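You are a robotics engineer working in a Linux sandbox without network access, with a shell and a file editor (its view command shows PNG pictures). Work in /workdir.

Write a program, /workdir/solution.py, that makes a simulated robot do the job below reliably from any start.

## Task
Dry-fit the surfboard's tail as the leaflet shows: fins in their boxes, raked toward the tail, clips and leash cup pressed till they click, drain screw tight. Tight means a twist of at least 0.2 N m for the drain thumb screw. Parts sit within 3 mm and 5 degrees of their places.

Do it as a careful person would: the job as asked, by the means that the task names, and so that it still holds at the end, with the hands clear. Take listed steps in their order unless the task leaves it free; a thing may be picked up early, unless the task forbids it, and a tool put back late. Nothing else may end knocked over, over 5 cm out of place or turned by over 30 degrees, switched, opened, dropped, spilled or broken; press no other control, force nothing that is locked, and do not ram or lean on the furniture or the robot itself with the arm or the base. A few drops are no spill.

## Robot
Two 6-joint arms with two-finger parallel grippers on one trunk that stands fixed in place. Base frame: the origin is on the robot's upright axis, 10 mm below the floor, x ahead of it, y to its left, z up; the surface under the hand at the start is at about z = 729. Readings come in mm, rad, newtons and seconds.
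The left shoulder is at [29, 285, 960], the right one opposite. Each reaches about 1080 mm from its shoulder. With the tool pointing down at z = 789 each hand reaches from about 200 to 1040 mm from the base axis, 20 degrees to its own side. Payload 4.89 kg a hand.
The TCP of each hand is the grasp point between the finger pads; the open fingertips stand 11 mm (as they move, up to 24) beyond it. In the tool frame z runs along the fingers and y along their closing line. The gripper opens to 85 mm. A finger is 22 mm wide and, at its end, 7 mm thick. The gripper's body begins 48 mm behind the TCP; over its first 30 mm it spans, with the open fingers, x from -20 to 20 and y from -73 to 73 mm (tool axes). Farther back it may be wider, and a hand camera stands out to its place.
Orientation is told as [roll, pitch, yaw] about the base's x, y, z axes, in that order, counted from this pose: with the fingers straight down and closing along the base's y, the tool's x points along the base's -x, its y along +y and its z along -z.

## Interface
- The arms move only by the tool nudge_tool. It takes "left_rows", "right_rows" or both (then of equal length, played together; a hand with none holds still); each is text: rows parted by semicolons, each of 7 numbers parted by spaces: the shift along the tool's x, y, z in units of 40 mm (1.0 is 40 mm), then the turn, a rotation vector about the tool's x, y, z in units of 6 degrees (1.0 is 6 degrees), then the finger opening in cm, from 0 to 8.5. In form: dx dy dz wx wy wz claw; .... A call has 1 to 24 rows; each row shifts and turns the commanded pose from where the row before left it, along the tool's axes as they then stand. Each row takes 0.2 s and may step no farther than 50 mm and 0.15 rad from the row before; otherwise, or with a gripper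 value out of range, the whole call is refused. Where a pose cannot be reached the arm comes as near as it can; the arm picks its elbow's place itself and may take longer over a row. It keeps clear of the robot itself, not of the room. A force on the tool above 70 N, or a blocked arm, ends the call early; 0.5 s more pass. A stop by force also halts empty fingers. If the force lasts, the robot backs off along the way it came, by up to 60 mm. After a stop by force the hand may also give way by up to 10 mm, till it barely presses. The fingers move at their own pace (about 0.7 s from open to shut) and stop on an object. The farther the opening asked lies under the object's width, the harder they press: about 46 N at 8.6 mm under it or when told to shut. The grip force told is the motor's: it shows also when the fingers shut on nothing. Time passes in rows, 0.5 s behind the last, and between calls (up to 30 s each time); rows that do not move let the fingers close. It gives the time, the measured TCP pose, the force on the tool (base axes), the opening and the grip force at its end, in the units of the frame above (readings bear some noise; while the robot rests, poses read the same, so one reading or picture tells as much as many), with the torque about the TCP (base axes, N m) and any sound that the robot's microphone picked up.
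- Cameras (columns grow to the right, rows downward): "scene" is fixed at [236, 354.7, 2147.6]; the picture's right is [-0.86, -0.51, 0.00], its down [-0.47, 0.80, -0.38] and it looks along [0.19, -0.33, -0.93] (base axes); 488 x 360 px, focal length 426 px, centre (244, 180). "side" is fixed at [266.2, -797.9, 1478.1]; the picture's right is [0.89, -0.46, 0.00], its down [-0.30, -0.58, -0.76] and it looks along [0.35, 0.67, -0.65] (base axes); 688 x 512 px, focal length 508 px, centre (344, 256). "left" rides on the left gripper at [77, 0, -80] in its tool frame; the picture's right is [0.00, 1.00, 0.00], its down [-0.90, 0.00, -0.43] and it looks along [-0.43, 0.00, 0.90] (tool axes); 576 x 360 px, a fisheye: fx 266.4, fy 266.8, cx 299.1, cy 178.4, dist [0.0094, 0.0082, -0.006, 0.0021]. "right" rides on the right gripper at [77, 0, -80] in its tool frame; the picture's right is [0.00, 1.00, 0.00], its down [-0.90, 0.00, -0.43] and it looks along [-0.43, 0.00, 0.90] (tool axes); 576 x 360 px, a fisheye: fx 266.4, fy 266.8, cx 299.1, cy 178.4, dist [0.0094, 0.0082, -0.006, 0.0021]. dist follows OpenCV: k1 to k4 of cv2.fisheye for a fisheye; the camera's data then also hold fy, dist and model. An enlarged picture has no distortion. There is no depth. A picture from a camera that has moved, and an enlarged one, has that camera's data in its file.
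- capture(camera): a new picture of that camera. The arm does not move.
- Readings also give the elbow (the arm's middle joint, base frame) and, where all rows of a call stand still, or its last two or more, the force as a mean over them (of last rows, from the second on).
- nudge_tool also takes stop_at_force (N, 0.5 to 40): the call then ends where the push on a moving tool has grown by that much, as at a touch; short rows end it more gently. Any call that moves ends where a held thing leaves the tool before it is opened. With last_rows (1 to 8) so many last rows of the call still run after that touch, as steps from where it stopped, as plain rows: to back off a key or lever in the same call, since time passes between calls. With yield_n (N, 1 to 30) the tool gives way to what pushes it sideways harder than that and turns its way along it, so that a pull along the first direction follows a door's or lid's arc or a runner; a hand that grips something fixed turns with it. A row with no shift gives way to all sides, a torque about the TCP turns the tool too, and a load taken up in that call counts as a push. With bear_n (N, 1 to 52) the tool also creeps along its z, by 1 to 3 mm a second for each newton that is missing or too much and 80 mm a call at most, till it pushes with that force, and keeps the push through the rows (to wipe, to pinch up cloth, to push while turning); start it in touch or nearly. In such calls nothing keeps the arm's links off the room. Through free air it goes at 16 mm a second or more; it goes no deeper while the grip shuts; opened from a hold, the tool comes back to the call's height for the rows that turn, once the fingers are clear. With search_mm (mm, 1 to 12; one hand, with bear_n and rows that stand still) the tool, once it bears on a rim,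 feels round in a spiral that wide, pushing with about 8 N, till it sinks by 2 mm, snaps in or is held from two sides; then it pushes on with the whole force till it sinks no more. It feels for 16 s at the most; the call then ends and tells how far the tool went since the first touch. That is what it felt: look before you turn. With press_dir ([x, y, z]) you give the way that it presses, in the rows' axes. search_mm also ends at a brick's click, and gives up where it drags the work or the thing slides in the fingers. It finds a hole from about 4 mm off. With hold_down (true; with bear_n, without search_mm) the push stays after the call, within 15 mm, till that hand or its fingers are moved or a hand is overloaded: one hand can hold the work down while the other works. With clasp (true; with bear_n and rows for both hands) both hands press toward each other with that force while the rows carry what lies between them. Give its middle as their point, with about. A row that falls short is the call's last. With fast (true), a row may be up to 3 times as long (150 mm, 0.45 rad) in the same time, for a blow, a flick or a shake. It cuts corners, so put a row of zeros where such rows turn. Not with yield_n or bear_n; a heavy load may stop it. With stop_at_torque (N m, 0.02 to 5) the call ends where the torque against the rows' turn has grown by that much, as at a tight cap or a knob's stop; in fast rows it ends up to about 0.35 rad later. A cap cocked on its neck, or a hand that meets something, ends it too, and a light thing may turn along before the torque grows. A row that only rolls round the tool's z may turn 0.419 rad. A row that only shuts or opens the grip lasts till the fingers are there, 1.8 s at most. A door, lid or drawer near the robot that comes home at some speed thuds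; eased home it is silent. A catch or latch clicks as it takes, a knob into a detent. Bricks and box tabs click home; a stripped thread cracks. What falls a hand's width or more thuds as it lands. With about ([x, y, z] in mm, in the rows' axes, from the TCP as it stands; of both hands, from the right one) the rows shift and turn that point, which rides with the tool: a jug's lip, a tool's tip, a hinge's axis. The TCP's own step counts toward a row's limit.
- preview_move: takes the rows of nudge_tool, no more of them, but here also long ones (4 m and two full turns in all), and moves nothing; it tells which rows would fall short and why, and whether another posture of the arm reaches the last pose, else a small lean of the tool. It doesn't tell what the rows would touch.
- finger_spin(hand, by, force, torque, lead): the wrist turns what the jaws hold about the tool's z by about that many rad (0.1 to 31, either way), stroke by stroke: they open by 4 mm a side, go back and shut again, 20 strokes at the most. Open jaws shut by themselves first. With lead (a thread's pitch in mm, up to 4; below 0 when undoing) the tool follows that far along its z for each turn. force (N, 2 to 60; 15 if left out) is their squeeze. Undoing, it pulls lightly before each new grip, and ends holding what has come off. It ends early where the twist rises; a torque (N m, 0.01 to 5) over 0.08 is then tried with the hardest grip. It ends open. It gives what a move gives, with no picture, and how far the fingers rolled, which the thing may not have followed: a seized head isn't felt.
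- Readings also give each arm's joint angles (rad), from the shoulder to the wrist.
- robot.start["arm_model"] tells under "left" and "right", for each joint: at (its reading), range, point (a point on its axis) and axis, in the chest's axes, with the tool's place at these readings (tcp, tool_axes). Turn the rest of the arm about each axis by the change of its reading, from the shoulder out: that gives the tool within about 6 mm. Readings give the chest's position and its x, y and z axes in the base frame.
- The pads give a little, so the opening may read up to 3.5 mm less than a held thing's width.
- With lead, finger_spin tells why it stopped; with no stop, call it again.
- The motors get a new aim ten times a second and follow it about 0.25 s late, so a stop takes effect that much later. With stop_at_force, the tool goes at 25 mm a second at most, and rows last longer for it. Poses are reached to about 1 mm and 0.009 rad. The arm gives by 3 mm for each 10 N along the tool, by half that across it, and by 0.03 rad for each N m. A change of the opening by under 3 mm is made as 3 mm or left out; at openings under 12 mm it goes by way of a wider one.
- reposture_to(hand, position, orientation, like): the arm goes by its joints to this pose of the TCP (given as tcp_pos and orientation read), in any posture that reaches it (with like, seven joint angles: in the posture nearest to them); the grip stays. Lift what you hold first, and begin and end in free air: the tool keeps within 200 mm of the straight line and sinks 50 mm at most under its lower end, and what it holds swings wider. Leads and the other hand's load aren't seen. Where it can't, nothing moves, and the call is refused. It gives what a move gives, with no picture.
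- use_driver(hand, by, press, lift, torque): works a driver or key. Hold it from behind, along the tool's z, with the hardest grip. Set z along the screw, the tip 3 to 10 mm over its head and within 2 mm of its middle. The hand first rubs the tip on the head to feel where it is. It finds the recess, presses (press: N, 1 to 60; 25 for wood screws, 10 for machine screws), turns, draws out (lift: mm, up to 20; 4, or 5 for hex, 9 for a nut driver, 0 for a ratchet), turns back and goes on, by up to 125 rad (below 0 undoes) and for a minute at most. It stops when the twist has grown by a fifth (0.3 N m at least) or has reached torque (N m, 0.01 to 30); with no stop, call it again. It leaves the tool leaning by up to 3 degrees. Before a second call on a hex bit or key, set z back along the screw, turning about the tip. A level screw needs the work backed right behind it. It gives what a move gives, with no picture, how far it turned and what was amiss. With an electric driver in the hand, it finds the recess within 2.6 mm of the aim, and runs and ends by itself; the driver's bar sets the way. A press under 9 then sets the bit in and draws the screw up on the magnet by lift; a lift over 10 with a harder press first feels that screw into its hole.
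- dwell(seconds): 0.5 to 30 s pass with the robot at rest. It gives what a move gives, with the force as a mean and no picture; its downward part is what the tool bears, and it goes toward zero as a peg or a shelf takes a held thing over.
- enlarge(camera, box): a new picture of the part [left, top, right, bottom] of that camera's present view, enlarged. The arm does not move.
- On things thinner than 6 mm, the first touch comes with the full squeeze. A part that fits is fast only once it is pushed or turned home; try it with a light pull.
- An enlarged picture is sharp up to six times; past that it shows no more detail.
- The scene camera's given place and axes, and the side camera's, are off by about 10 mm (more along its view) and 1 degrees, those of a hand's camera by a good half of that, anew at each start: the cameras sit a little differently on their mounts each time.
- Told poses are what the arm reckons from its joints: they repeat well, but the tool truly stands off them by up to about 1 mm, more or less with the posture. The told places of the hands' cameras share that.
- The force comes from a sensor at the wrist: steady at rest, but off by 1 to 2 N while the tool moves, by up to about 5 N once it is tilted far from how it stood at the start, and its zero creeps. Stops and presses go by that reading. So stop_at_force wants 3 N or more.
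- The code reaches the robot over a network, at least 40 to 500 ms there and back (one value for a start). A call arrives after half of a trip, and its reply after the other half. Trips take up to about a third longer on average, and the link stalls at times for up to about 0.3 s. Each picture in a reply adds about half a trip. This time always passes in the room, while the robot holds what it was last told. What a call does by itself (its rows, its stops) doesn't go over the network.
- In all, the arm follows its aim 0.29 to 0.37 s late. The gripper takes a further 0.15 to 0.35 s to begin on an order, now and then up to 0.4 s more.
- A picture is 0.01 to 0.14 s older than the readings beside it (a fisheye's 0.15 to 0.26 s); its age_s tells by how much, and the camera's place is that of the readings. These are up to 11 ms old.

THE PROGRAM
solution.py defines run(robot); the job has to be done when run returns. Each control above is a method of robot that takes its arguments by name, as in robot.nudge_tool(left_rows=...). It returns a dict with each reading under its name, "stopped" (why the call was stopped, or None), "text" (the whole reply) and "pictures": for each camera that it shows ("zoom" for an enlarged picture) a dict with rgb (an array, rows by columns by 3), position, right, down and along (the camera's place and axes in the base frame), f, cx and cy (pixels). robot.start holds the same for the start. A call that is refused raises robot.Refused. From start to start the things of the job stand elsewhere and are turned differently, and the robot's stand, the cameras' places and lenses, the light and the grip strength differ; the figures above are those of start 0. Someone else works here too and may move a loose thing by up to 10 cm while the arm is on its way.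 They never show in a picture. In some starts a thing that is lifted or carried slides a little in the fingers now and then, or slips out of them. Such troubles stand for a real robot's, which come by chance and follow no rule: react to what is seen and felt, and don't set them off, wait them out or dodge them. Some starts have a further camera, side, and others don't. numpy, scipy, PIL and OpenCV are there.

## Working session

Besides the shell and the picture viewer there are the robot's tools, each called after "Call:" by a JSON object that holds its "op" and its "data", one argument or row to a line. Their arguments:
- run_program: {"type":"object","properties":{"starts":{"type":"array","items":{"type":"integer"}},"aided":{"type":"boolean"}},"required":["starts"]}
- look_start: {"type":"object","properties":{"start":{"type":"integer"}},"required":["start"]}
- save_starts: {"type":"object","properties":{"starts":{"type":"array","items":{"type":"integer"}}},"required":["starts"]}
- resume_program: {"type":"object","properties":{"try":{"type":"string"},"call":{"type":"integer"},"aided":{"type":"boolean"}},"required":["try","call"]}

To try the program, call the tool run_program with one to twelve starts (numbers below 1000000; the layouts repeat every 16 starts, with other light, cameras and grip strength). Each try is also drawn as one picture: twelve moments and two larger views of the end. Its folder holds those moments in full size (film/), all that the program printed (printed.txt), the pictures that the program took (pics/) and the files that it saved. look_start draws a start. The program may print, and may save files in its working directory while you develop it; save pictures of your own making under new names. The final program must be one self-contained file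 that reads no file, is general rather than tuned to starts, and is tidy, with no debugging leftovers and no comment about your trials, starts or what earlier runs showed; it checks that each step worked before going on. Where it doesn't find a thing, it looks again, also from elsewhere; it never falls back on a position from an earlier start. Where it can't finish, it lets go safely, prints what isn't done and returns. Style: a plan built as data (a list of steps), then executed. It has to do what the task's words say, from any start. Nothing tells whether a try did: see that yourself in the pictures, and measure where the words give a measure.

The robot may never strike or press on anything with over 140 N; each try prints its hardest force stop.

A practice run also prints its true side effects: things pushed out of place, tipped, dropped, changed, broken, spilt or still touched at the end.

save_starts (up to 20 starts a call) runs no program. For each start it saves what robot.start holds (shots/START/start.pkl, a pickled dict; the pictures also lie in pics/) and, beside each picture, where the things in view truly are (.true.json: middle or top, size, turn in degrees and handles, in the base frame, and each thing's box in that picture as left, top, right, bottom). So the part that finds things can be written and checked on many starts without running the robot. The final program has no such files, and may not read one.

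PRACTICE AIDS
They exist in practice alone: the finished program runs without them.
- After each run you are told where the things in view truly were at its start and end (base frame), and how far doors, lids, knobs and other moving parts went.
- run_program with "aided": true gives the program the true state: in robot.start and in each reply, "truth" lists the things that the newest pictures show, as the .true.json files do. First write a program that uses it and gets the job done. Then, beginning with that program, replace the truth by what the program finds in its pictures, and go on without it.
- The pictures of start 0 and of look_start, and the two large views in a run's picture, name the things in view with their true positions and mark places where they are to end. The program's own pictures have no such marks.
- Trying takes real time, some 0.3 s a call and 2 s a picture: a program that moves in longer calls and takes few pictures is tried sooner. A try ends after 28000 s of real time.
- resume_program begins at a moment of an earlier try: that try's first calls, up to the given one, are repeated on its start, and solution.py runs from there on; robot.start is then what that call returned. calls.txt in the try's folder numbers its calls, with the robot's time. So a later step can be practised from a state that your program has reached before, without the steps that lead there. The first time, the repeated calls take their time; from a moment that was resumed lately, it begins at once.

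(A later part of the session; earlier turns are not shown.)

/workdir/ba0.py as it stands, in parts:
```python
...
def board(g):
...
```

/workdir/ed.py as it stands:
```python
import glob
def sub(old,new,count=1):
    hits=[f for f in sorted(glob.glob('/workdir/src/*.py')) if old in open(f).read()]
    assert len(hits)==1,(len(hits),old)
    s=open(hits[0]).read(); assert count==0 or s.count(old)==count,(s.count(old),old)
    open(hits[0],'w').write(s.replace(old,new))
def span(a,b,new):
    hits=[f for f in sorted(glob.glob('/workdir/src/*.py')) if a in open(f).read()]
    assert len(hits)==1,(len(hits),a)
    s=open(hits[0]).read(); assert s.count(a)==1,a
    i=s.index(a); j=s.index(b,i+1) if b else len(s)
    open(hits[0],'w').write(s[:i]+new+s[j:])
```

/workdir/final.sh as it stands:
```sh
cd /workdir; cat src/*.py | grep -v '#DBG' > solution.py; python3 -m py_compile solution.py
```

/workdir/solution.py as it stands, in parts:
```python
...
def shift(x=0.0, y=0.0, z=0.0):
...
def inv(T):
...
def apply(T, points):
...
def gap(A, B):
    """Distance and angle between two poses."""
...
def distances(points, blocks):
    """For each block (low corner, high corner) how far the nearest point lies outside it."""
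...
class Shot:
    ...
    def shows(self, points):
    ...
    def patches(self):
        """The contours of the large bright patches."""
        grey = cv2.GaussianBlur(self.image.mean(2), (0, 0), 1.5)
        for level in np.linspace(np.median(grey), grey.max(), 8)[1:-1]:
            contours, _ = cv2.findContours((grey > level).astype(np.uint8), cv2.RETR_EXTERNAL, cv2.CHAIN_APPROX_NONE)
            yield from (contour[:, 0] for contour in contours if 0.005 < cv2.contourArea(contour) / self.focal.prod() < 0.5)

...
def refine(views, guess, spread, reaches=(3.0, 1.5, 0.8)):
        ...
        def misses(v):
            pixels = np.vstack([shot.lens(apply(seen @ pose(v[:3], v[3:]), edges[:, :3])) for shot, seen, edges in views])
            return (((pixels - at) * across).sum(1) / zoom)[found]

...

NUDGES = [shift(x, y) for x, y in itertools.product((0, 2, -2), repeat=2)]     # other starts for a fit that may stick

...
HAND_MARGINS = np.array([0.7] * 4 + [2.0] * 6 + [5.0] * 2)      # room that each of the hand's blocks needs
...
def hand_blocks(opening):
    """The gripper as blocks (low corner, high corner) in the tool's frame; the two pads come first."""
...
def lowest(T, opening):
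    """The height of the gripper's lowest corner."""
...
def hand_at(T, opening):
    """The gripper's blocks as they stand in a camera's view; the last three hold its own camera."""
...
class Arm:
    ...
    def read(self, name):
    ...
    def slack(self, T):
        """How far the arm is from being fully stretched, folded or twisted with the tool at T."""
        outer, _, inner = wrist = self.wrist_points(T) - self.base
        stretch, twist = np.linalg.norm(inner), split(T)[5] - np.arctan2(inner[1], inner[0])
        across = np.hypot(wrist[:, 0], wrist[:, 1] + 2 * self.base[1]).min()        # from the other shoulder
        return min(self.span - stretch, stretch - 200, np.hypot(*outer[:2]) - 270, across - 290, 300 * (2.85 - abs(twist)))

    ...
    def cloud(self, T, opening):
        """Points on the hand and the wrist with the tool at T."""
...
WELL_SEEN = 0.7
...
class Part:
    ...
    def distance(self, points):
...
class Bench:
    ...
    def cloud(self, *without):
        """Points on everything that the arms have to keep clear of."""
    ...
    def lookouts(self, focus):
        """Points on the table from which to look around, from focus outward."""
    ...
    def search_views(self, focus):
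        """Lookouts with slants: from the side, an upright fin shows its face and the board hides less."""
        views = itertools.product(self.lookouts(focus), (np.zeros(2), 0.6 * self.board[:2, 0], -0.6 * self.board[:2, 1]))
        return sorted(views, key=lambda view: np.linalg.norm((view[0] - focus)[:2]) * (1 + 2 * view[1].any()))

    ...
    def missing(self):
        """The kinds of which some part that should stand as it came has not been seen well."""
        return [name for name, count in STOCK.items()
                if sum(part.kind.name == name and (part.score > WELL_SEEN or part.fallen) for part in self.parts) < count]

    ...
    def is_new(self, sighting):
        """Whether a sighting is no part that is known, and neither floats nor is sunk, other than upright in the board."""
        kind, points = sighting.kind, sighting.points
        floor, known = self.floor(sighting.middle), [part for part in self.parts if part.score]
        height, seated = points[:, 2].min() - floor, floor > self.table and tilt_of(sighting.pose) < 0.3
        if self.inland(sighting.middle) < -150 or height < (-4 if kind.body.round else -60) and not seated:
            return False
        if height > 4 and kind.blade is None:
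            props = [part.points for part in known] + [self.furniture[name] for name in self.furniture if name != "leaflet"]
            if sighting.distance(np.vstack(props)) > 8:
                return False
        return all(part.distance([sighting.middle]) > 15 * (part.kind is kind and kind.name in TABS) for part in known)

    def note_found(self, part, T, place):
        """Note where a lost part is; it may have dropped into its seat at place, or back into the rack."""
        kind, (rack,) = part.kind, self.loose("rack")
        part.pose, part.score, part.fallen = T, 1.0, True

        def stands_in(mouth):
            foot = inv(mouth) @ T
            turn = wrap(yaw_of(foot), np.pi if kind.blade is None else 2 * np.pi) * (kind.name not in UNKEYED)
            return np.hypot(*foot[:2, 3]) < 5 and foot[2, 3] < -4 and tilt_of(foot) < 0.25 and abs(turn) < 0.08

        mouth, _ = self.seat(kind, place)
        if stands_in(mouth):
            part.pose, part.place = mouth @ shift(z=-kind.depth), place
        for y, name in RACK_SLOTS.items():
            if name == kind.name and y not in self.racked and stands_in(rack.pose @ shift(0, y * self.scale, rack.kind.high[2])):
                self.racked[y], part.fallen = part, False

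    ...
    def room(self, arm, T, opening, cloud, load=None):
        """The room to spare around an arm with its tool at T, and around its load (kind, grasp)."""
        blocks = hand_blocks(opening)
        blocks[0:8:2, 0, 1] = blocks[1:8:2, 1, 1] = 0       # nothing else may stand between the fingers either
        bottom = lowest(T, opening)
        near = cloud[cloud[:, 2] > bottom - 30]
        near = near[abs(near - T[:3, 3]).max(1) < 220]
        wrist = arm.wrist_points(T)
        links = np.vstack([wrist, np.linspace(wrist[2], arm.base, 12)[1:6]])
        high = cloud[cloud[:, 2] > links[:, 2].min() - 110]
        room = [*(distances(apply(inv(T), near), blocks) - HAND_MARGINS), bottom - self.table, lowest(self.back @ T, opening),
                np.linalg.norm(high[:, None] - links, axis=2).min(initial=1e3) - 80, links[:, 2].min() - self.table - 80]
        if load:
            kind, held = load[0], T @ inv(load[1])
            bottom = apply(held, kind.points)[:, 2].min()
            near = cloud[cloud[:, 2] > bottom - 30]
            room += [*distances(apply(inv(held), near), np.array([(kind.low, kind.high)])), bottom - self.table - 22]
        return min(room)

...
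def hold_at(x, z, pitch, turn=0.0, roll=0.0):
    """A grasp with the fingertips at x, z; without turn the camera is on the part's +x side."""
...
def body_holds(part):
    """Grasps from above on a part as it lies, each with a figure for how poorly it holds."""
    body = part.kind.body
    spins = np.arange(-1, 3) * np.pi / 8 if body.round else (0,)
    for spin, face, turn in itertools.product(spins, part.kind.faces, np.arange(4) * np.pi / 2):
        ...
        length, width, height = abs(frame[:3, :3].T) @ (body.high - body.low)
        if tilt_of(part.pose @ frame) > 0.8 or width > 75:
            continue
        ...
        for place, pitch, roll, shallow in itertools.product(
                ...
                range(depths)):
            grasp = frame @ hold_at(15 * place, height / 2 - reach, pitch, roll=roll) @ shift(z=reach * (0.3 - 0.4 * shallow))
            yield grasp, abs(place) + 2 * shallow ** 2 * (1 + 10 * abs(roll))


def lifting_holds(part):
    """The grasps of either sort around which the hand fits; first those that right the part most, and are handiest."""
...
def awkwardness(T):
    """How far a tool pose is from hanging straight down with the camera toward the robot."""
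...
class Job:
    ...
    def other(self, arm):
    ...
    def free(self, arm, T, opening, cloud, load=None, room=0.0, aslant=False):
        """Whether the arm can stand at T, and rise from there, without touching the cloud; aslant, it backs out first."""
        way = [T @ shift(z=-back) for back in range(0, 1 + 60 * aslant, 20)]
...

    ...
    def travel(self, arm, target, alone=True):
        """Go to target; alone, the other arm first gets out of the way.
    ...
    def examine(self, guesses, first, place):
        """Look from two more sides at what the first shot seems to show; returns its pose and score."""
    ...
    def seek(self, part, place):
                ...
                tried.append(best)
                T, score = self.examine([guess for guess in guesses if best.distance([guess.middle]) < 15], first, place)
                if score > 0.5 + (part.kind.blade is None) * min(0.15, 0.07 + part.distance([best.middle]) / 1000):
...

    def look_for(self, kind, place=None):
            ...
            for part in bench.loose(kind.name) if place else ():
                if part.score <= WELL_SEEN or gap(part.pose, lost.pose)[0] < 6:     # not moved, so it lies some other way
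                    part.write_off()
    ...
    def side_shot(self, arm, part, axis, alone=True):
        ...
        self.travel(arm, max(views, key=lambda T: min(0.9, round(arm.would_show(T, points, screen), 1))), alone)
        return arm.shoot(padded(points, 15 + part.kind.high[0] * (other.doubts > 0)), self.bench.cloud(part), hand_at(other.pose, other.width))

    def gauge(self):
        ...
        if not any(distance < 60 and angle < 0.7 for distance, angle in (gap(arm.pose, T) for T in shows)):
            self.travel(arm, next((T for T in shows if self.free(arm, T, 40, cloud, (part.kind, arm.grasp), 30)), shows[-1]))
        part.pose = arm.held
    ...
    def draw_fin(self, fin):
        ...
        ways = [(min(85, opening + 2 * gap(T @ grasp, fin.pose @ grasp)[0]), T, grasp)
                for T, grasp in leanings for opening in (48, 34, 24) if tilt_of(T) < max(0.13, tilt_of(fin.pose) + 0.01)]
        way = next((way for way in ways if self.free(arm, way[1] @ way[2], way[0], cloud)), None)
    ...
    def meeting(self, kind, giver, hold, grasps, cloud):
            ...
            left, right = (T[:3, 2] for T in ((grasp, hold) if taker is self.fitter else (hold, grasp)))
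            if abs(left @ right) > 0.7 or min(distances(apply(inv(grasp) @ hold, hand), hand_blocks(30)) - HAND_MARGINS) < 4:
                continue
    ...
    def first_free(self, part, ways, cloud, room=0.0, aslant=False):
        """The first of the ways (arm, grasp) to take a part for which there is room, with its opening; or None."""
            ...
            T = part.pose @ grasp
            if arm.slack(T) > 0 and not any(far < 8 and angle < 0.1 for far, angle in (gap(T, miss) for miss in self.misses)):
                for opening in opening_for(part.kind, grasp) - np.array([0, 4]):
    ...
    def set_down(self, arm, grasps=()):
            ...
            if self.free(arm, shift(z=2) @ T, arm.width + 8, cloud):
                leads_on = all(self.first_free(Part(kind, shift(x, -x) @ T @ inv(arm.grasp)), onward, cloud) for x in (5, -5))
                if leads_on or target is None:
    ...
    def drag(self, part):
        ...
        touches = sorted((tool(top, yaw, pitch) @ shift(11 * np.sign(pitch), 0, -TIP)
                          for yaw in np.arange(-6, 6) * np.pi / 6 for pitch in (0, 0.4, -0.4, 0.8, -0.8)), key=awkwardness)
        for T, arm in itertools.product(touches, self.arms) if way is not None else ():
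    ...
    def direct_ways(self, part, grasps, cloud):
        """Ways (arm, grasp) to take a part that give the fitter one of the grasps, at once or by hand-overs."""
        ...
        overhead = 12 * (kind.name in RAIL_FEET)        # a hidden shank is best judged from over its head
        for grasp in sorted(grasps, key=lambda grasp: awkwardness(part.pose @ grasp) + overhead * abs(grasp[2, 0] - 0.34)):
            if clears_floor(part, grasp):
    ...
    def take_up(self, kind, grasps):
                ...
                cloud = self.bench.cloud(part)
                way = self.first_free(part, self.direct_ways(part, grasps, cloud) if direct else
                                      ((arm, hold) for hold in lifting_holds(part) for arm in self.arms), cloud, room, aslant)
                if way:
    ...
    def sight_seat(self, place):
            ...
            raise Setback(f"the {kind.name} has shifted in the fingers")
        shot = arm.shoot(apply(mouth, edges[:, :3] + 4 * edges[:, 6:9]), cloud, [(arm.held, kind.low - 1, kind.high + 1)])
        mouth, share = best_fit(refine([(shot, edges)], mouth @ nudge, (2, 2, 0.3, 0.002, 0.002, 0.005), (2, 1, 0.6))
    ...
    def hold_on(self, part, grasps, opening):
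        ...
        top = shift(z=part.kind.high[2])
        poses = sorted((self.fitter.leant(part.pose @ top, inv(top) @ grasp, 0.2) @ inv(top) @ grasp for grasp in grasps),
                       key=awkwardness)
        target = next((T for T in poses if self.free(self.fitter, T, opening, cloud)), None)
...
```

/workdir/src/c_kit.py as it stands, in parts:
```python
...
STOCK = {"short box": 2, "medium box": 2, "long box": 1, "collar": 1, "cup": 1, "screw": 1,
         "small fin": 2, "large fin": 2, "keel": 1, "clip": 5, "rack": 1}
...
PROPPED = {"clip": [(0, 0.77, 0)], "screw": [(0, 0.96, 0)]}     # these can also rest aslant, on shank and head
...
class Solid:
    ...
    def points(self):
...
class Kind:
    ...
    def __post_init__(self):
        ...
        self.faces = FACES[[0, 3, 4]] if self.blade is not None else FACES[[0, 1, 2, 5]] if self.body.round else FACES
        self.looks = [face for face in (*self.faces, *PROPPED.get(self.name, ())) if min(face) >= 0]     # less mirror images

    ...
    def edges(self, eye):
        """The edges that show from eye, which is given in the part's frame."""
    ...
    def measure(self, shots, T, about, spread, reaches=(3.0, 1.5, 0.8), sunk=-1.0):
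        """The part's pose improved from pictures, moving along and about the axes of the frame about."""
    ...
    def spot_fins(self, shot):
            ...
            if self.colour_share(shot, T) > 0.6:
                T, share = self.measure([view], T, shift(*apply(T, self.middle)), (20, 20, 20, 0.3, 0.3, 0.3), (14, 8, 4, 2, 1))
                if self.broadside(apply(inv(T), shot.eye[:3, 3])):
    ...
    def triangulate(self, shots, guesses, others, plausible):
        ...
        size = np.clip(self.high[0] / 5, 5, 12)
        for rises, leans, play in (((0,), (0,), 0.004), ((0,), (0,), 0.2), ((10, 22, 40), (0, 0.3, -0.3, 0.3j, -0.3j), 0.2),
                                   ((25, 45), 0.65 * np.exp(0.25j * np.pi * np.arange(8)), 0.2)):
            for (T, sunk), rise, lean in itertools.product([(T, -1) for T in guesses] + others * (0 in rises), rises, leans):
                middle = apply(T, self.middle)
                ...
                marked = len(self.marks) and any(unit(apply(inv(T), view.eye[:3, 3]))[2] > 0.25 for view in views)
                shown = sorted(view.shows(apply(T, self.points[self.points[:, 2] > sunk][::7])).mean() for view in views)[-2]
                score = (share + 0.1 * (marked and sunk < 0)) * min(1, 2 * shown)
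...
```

```bash
cd /workdir && python3 - <<'E'
exec(open('/workdir/ed.py').read())
def brk(a,b,n): sub(a+' '+b,a+'\n'+' '*n+b)
brk('yield from (contour[:, 0] for contour in contours','if 0.005 <',24)
brk('v[3:]), edges[:, :3]))','for shot, seen, edges in views])',32)
sub('''        self.looks = [face for face in (*self.faces, *PROPPED.get(self.name, ())) if min(face) >= 0]     # less mirror images''','''        rests = (*self.faces, *PROPPED.get(self.name, ()))
        self.looks = [face for face in rests if min(face) >= 0]     # less the mirror images''')
brk('T, share = self.measure([view], T, shift(*apply(T, self.middle)),','(20, 20, 20',40)
brk('(((0,), (0,), 0.004), ((0,), (0,), 0.2),','((10, 22, 40)',35)
sub('''            for (T, sunk), rise, lean in itertools.product([(T, -1) for T in guesses] + others * (0 in rises), rises, leans):''','''            starts = [(T, -1) for T in guesses] + others * (0 in rises)
            for (T, sunk), rise, lean in itertools.product(starts, rises, leans):''')
sub('''                shown = sorted(view.shows(apply(T, self.points[self.points[:, 2] > sunk][::7])).mean() for view in views)[-2]''','''                exposed = apply(T, self.points[self.points[:, 2] > sunk][::7])
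                shown = sorted(view.shows(exposed).mean() for view in views)[-2]''')
brk('np.hypot(*outer[:2]) - 270, across - 290,','300 * (2.85',19)
sub('''        views = itertools.product(self.lookouts(focus), (np.zeros(2), 0.6 * self.board[:2, 0], -0.6 * self.board[:2, 1]))''','''        slants = (np.zeros(2), 0.6 * self.board[:2, 0], -0.6 * self.board[:2, 1])
        views = itertools.product(self.lookouts(focus), slants)''')
sub('''        return [name for name, count in STOCK.items()
                if sum(part.kind.name == name and (part.score > WELL_SEEN or part.fallen) for part in self.parts) < count]''','''        known = [part.kind.name for part in self.parts if part.score > WELL_SEEN or part.fallen]
        return [name for name, count in STOCK.items() if known.count(name) < count]''')
sub('Whether a sighting is no part that is known, and neither floats nor is sunk, other than upright in the board.','Whether a sighting is no known part, and neither floats nor is sunk, other than upright in the board.')
sub('''            props = [part.points for part in known] + [self.furniture[name] for name in self.furniture if name != "leaflet"]
            if sighting.distance(np.vstack(props)) > 8:''','''            props = [cloud for name, cloud in self.furniture.items() if name != "leaflet"]
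            if sighting.distance(np.vstack(props + [part.points for part in known])) > 8:''')
sub('''            if name == kind.name and y not in self.racked and stands_in(rack.pose @ shift(0, y * self.scale, rack.kind.high[2])):''','''            slot = rack.pose @ shift(0, y * self.scale, rack.kind.high[2])
            if name == kind.name and y not in self.racked and stands_in(slot):''')
sub('''        room = [*(distances(apply(inv(T), near), blocks) - HAND_MARGINS), bottom - self.table, lowest(self.back @ T, opening),
                np.linalg.norm(high[:, None] - links, axis=2).min(initial=1e3) - 80, links[:, 2].min() - self.table - 80]''','''        room = [*(distances(apply(inv(T), near), blocks) - HAND_MARGINS), bottom - self.table,
                lowest(self.back @ T, opening), links[:, 2].min() - self.table - 80,
                np.linalg.norm(high[:, None] - links, axis=2).min(initial=1e3) - 80]''')
sub('''            grasp = frame @ hold_at(15 * place, height / 2 - reach, pitch, roll=roll) @ shift(z=reach * (0.3 - 0.4 * shallow))
            yield grasp, abs''','''            grasp = frame @ hold_at(15 * place, height / 2 - reach, pitch, roll=roll)
            yield grasp @ shift(z=reach * (0.3 - 0.4 * shallow)), abs''')
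sub('Whether the arm can stand at T, and rise from there, without touching the cloud; aslant, it backs out first.','Whether the arm can stand at T and rise from there, clear of the cloud; aslant, it backs out first.')
sub('''                T, score = self.examine([guess for guess in guesses if best.distance([guess.middle]) < 15], first, place)''','''                alike = [guess for guess in guesses if best.distance([guess.middle]) < 15]
                T, score = self.examine(alike, first, place)''')
sub('''                if part.score <= WELL_SEEN or gap(part.pose, lost.pose)[0] < 6:     # not moved, so it lies some other way''','''                # What seems to be right where it was missed lies there some other way up.
                if part.score <= WELL_SEEN or gap(part.pose, lost.pose)[0] < 6:''')
brk('(other.doubts > 0)), self.bench.cloud(part),','hand_at(other',25)
sub('''            self.travel(arm, next((T for T in shows if self.free(arm, T, 40, cloud, (part.kind, arm.grasp), 30)), shows[-1]))''','''            roomy = (T for T in shows if self.free(arm, T, 40, cloud, (part.kind, arm.grasp), 30))
            self.travel(arm, next(roomy, shows[-1]))''')
brk('for T, grasp in leanings for opening in (48, 34, 24)','if tilt_of',16)
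sub('''            if abs(left @ right) > 0.7 or min(distances(apply(inv(grasp) @ hold, hand), hand_blocks(30)) - HAND_MARGINS) < 4:''','''            if (abs(left @ right) > 0.7
                    or min(distances(apply(inv(grasp) @ hold, hand), hand_blocks(30)) - HAND_MARGINS) < 4):''')
sub('''            if arm.slack(T) > 0 and not any(far < 8 and angle < 0.1 for far, angle in (gap(T, miss) for miss in self.misses)):''','''            gaps = (gap(T, miss) for miss in self.misses)
            if arm.slack(T) > 0 and not any(far < 8 and angle < 0.1 for far, angle in gaps):''')
brk('@ T @ inv(arm.grasp)), onward, cloud)','for x in (5, -5))',31)
brk('for pitch in (0, 0.4, -0.4, 0.8, -0.8)),','key=awkwardness)',25)
sub('for grasp in sorted(grasps, key=lambda grasp: awkwardness(part.pose @ grasp) + overhead * abs(grasp[2, 0] - 0.34)):','for grasp in sorted(grasps, key=lambda T: awkwardness(part.pose @ T) + overhead * abs(T[2, 0] - 0.34)):')
sub('''                way = self.first_free(part, self.direct_ways(part, grasps, cloud) if direct else
                                      ((arm, hold) for hold in lifting_holds(part) for arm in self.arms), cloud, room, aslant)''','''                ways = (self.direct_ways(part, grasps, cloud) if direct else
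                        ((arm, hold) for hold in lifting_holds(part) for arm in self.arms))
                way = self.first_free(part, ways, cloud, room, aslant)''')
brk('edges[:, :3] + 4 * edges[:, 6:9]), cloud,','[(arm.held',25)
brk('inv(top) @ grasp, 0.2) @ inv(top) @ grasp','for grasp in grasps),\n                       key=awkwardness)',24)
sub('for grasp in grasps),\n                       key=awkwardness)','for grasp in grasps), key=awkwardness)')
E
grep -n "def triangulate" -A26 src/c_kit.py; sh final.sh; awk 'length>120' solution.py; grep -n "#" solution.py | grep -v -e "# ---" | sed 's/.*# //' | tr '\n' '|' | fold -w 220
```

```text
208:    def triangulate(self, shots, guesses, others, plausible):
209-        """The pose and score of a part that may lie on or lean against anything.
210-
211-        The guesses are from the first shot; the others are poses, each with how deep it is sunk, that are also tried.
212-        """
213-        views, best = [self.filtered(shot) for shot in shots], (None, 0.0)
214-        size = np.clip(self.high[0] / 5, 5, 12)
215-        for rises, leans, play in (((0,), (0,), 0.004), ((0,), (0,), 0.2),
216-                                   ((10, 22, 40), (0, 0.3, -0.3, 0.3j, -0.3j), 0.2),
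217-                                   ((25, 45), 0.65 * np.exp(0.25j * np.pi * np.arange(8)), 0.2)):
218-            starts = [(T, -1) for T in guesses] + others * (0 in rises)
219-            for (T, sunk), rise, lean in itertools.product(starts, rises, leans):
220-                middle = apply(T, self.middle)
221-                about = shift(*middle + rise * unit(shots[0].eye[:3, 3] - middle))
222-                T = about @ pose(turn=(lean.real, lean.imag, 0)) @ shift(*-middle) @ T
223-                for reaches in ((size, size, size / 2), (size / 3, 1.2, 0.8) if self.blade is None else (4, 2.5)):
224-                    T, share = self.measure(views, T, about, (10, 10, 10, play, play, 0.2), reaches, sunk)
225-                marked = len(self.marks) and any(unit(apply(inv(T), view.eye[:3, 3]))[2] > 0.25 for view in views)
226-                exposed = apply(T, self.points[self.points[:, 2] > sunk][::7])
227-                shown = sorted(view.shows(exposed).mean() for view in views)[-2]
228-                score = (share + 0.1 * (marked and sunk < 0)) * min(1, 2 * shown)
229-                if score > best[1] and plausible(T):
230-                    best = T, score
231-            if best[1] > 0.85:
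232-                break
233-        return best
234-
A set of edges is an array with one row per sample: point (3), tangent (3),|outward direction (3) and sign (+1 brighter outward, -1 darker outward, 0 either).|what a part's outline looks like, as an edge's sign|other sta
rts for a fit that may stick|Shapes at the kit's nominal size; its true scale is measured.  The board's frame lies|in its top at the middle pocket, with x toward the nose.|name: x, y, length|name: x, y, diameter|these go
 into the board itself|these look and fit the same however they are turned about their axes|these have room for the fingers of both hands|how high above the table these stand in their rail|how unsure the pose of a thing 
on a level surface is|the ways to rest, in the order of the turns that it takes to get upright|these can also rest aslant, on shank and head|from a box's end to the middle of its clip socket|in chords behind the blade's 
front, and in blade heights|how far it goes into its seat|middle and half width in degrees, least saturation|a fin's outline|less the mirror images|shank and head: keep the outline that they have together|the fins hide m
uch of its outline, but not the ends of its slots|how far the nearly shut fingertips stand beyond the TCP|room that each of the hand's blocks needs|what it holds, and the tool's pose in that part's frame|setbacks since i
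t took hold of that part|from the other shoulder|farther than this behind the board's stringer there may be other furniture|where both hands reach well|level directions|in the board's frame|where it was last seen or let 
go|how well it was seen; 0 when it has gone missing|where on the board it has been fitted|whether it may lie on any of its faces|how often the whole table has been searched for it in vain|to z: how far before that limit|
the outline of what is known of the table|places on it where something could be set down|The screw has nothing but its outline to go by, so the cup could pass for it.|nothing else may stand between the fingers either|A g
rasp is the tool's pose in the frame of the part that it holds.|how far the fingertips reach down a part's sides|a round part squirts from a shallow hold|a narrow foot is only let go from above|for calibrating a hand's c
amera: x and y on the board, camera distance, yaw and slant|where both hands reach well|tool poses at which a part could not be taken|What seems to be right where it was missed lies there some other way up.|Of the other 
parts this camera sees too little to tell one slide from another.|At the arm's full stretch, the closing fingers tip the fin toward it by its play in the slot.|missed twice: it is no longer in its slot|a hidden shank is 
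best judged from over its head|at a pinch it brushes past things|it has dropped into its seat|caught at one end, it would have swung in the fingers|A fin that is held leaning wedges in its slot part way, and drops home w
hen it is let go.|
```

```bash
cd /workdir && python3 - <<'E'
exec(open('/workdir/ed.py').read())
sub('other starts for a fit that may stick','other first guesses for a fit that may stick')
sub('starts = [(T, -1) for T in guesses]','seeds = [(T, -1) for T in guesses]')
sub('itertools.product(starts, rises, leans)','itertools.product(seeds, rises, leans)')
E
sh final.sh; awk 'length>120' solution.py; cp solution.py bak/final_2230.py
```

```text
NUDGES = [shift(x, y) for x, y in itertools.product((0, 2, -2), repeat=2)]     # other first guesses for a fit that may stick
```

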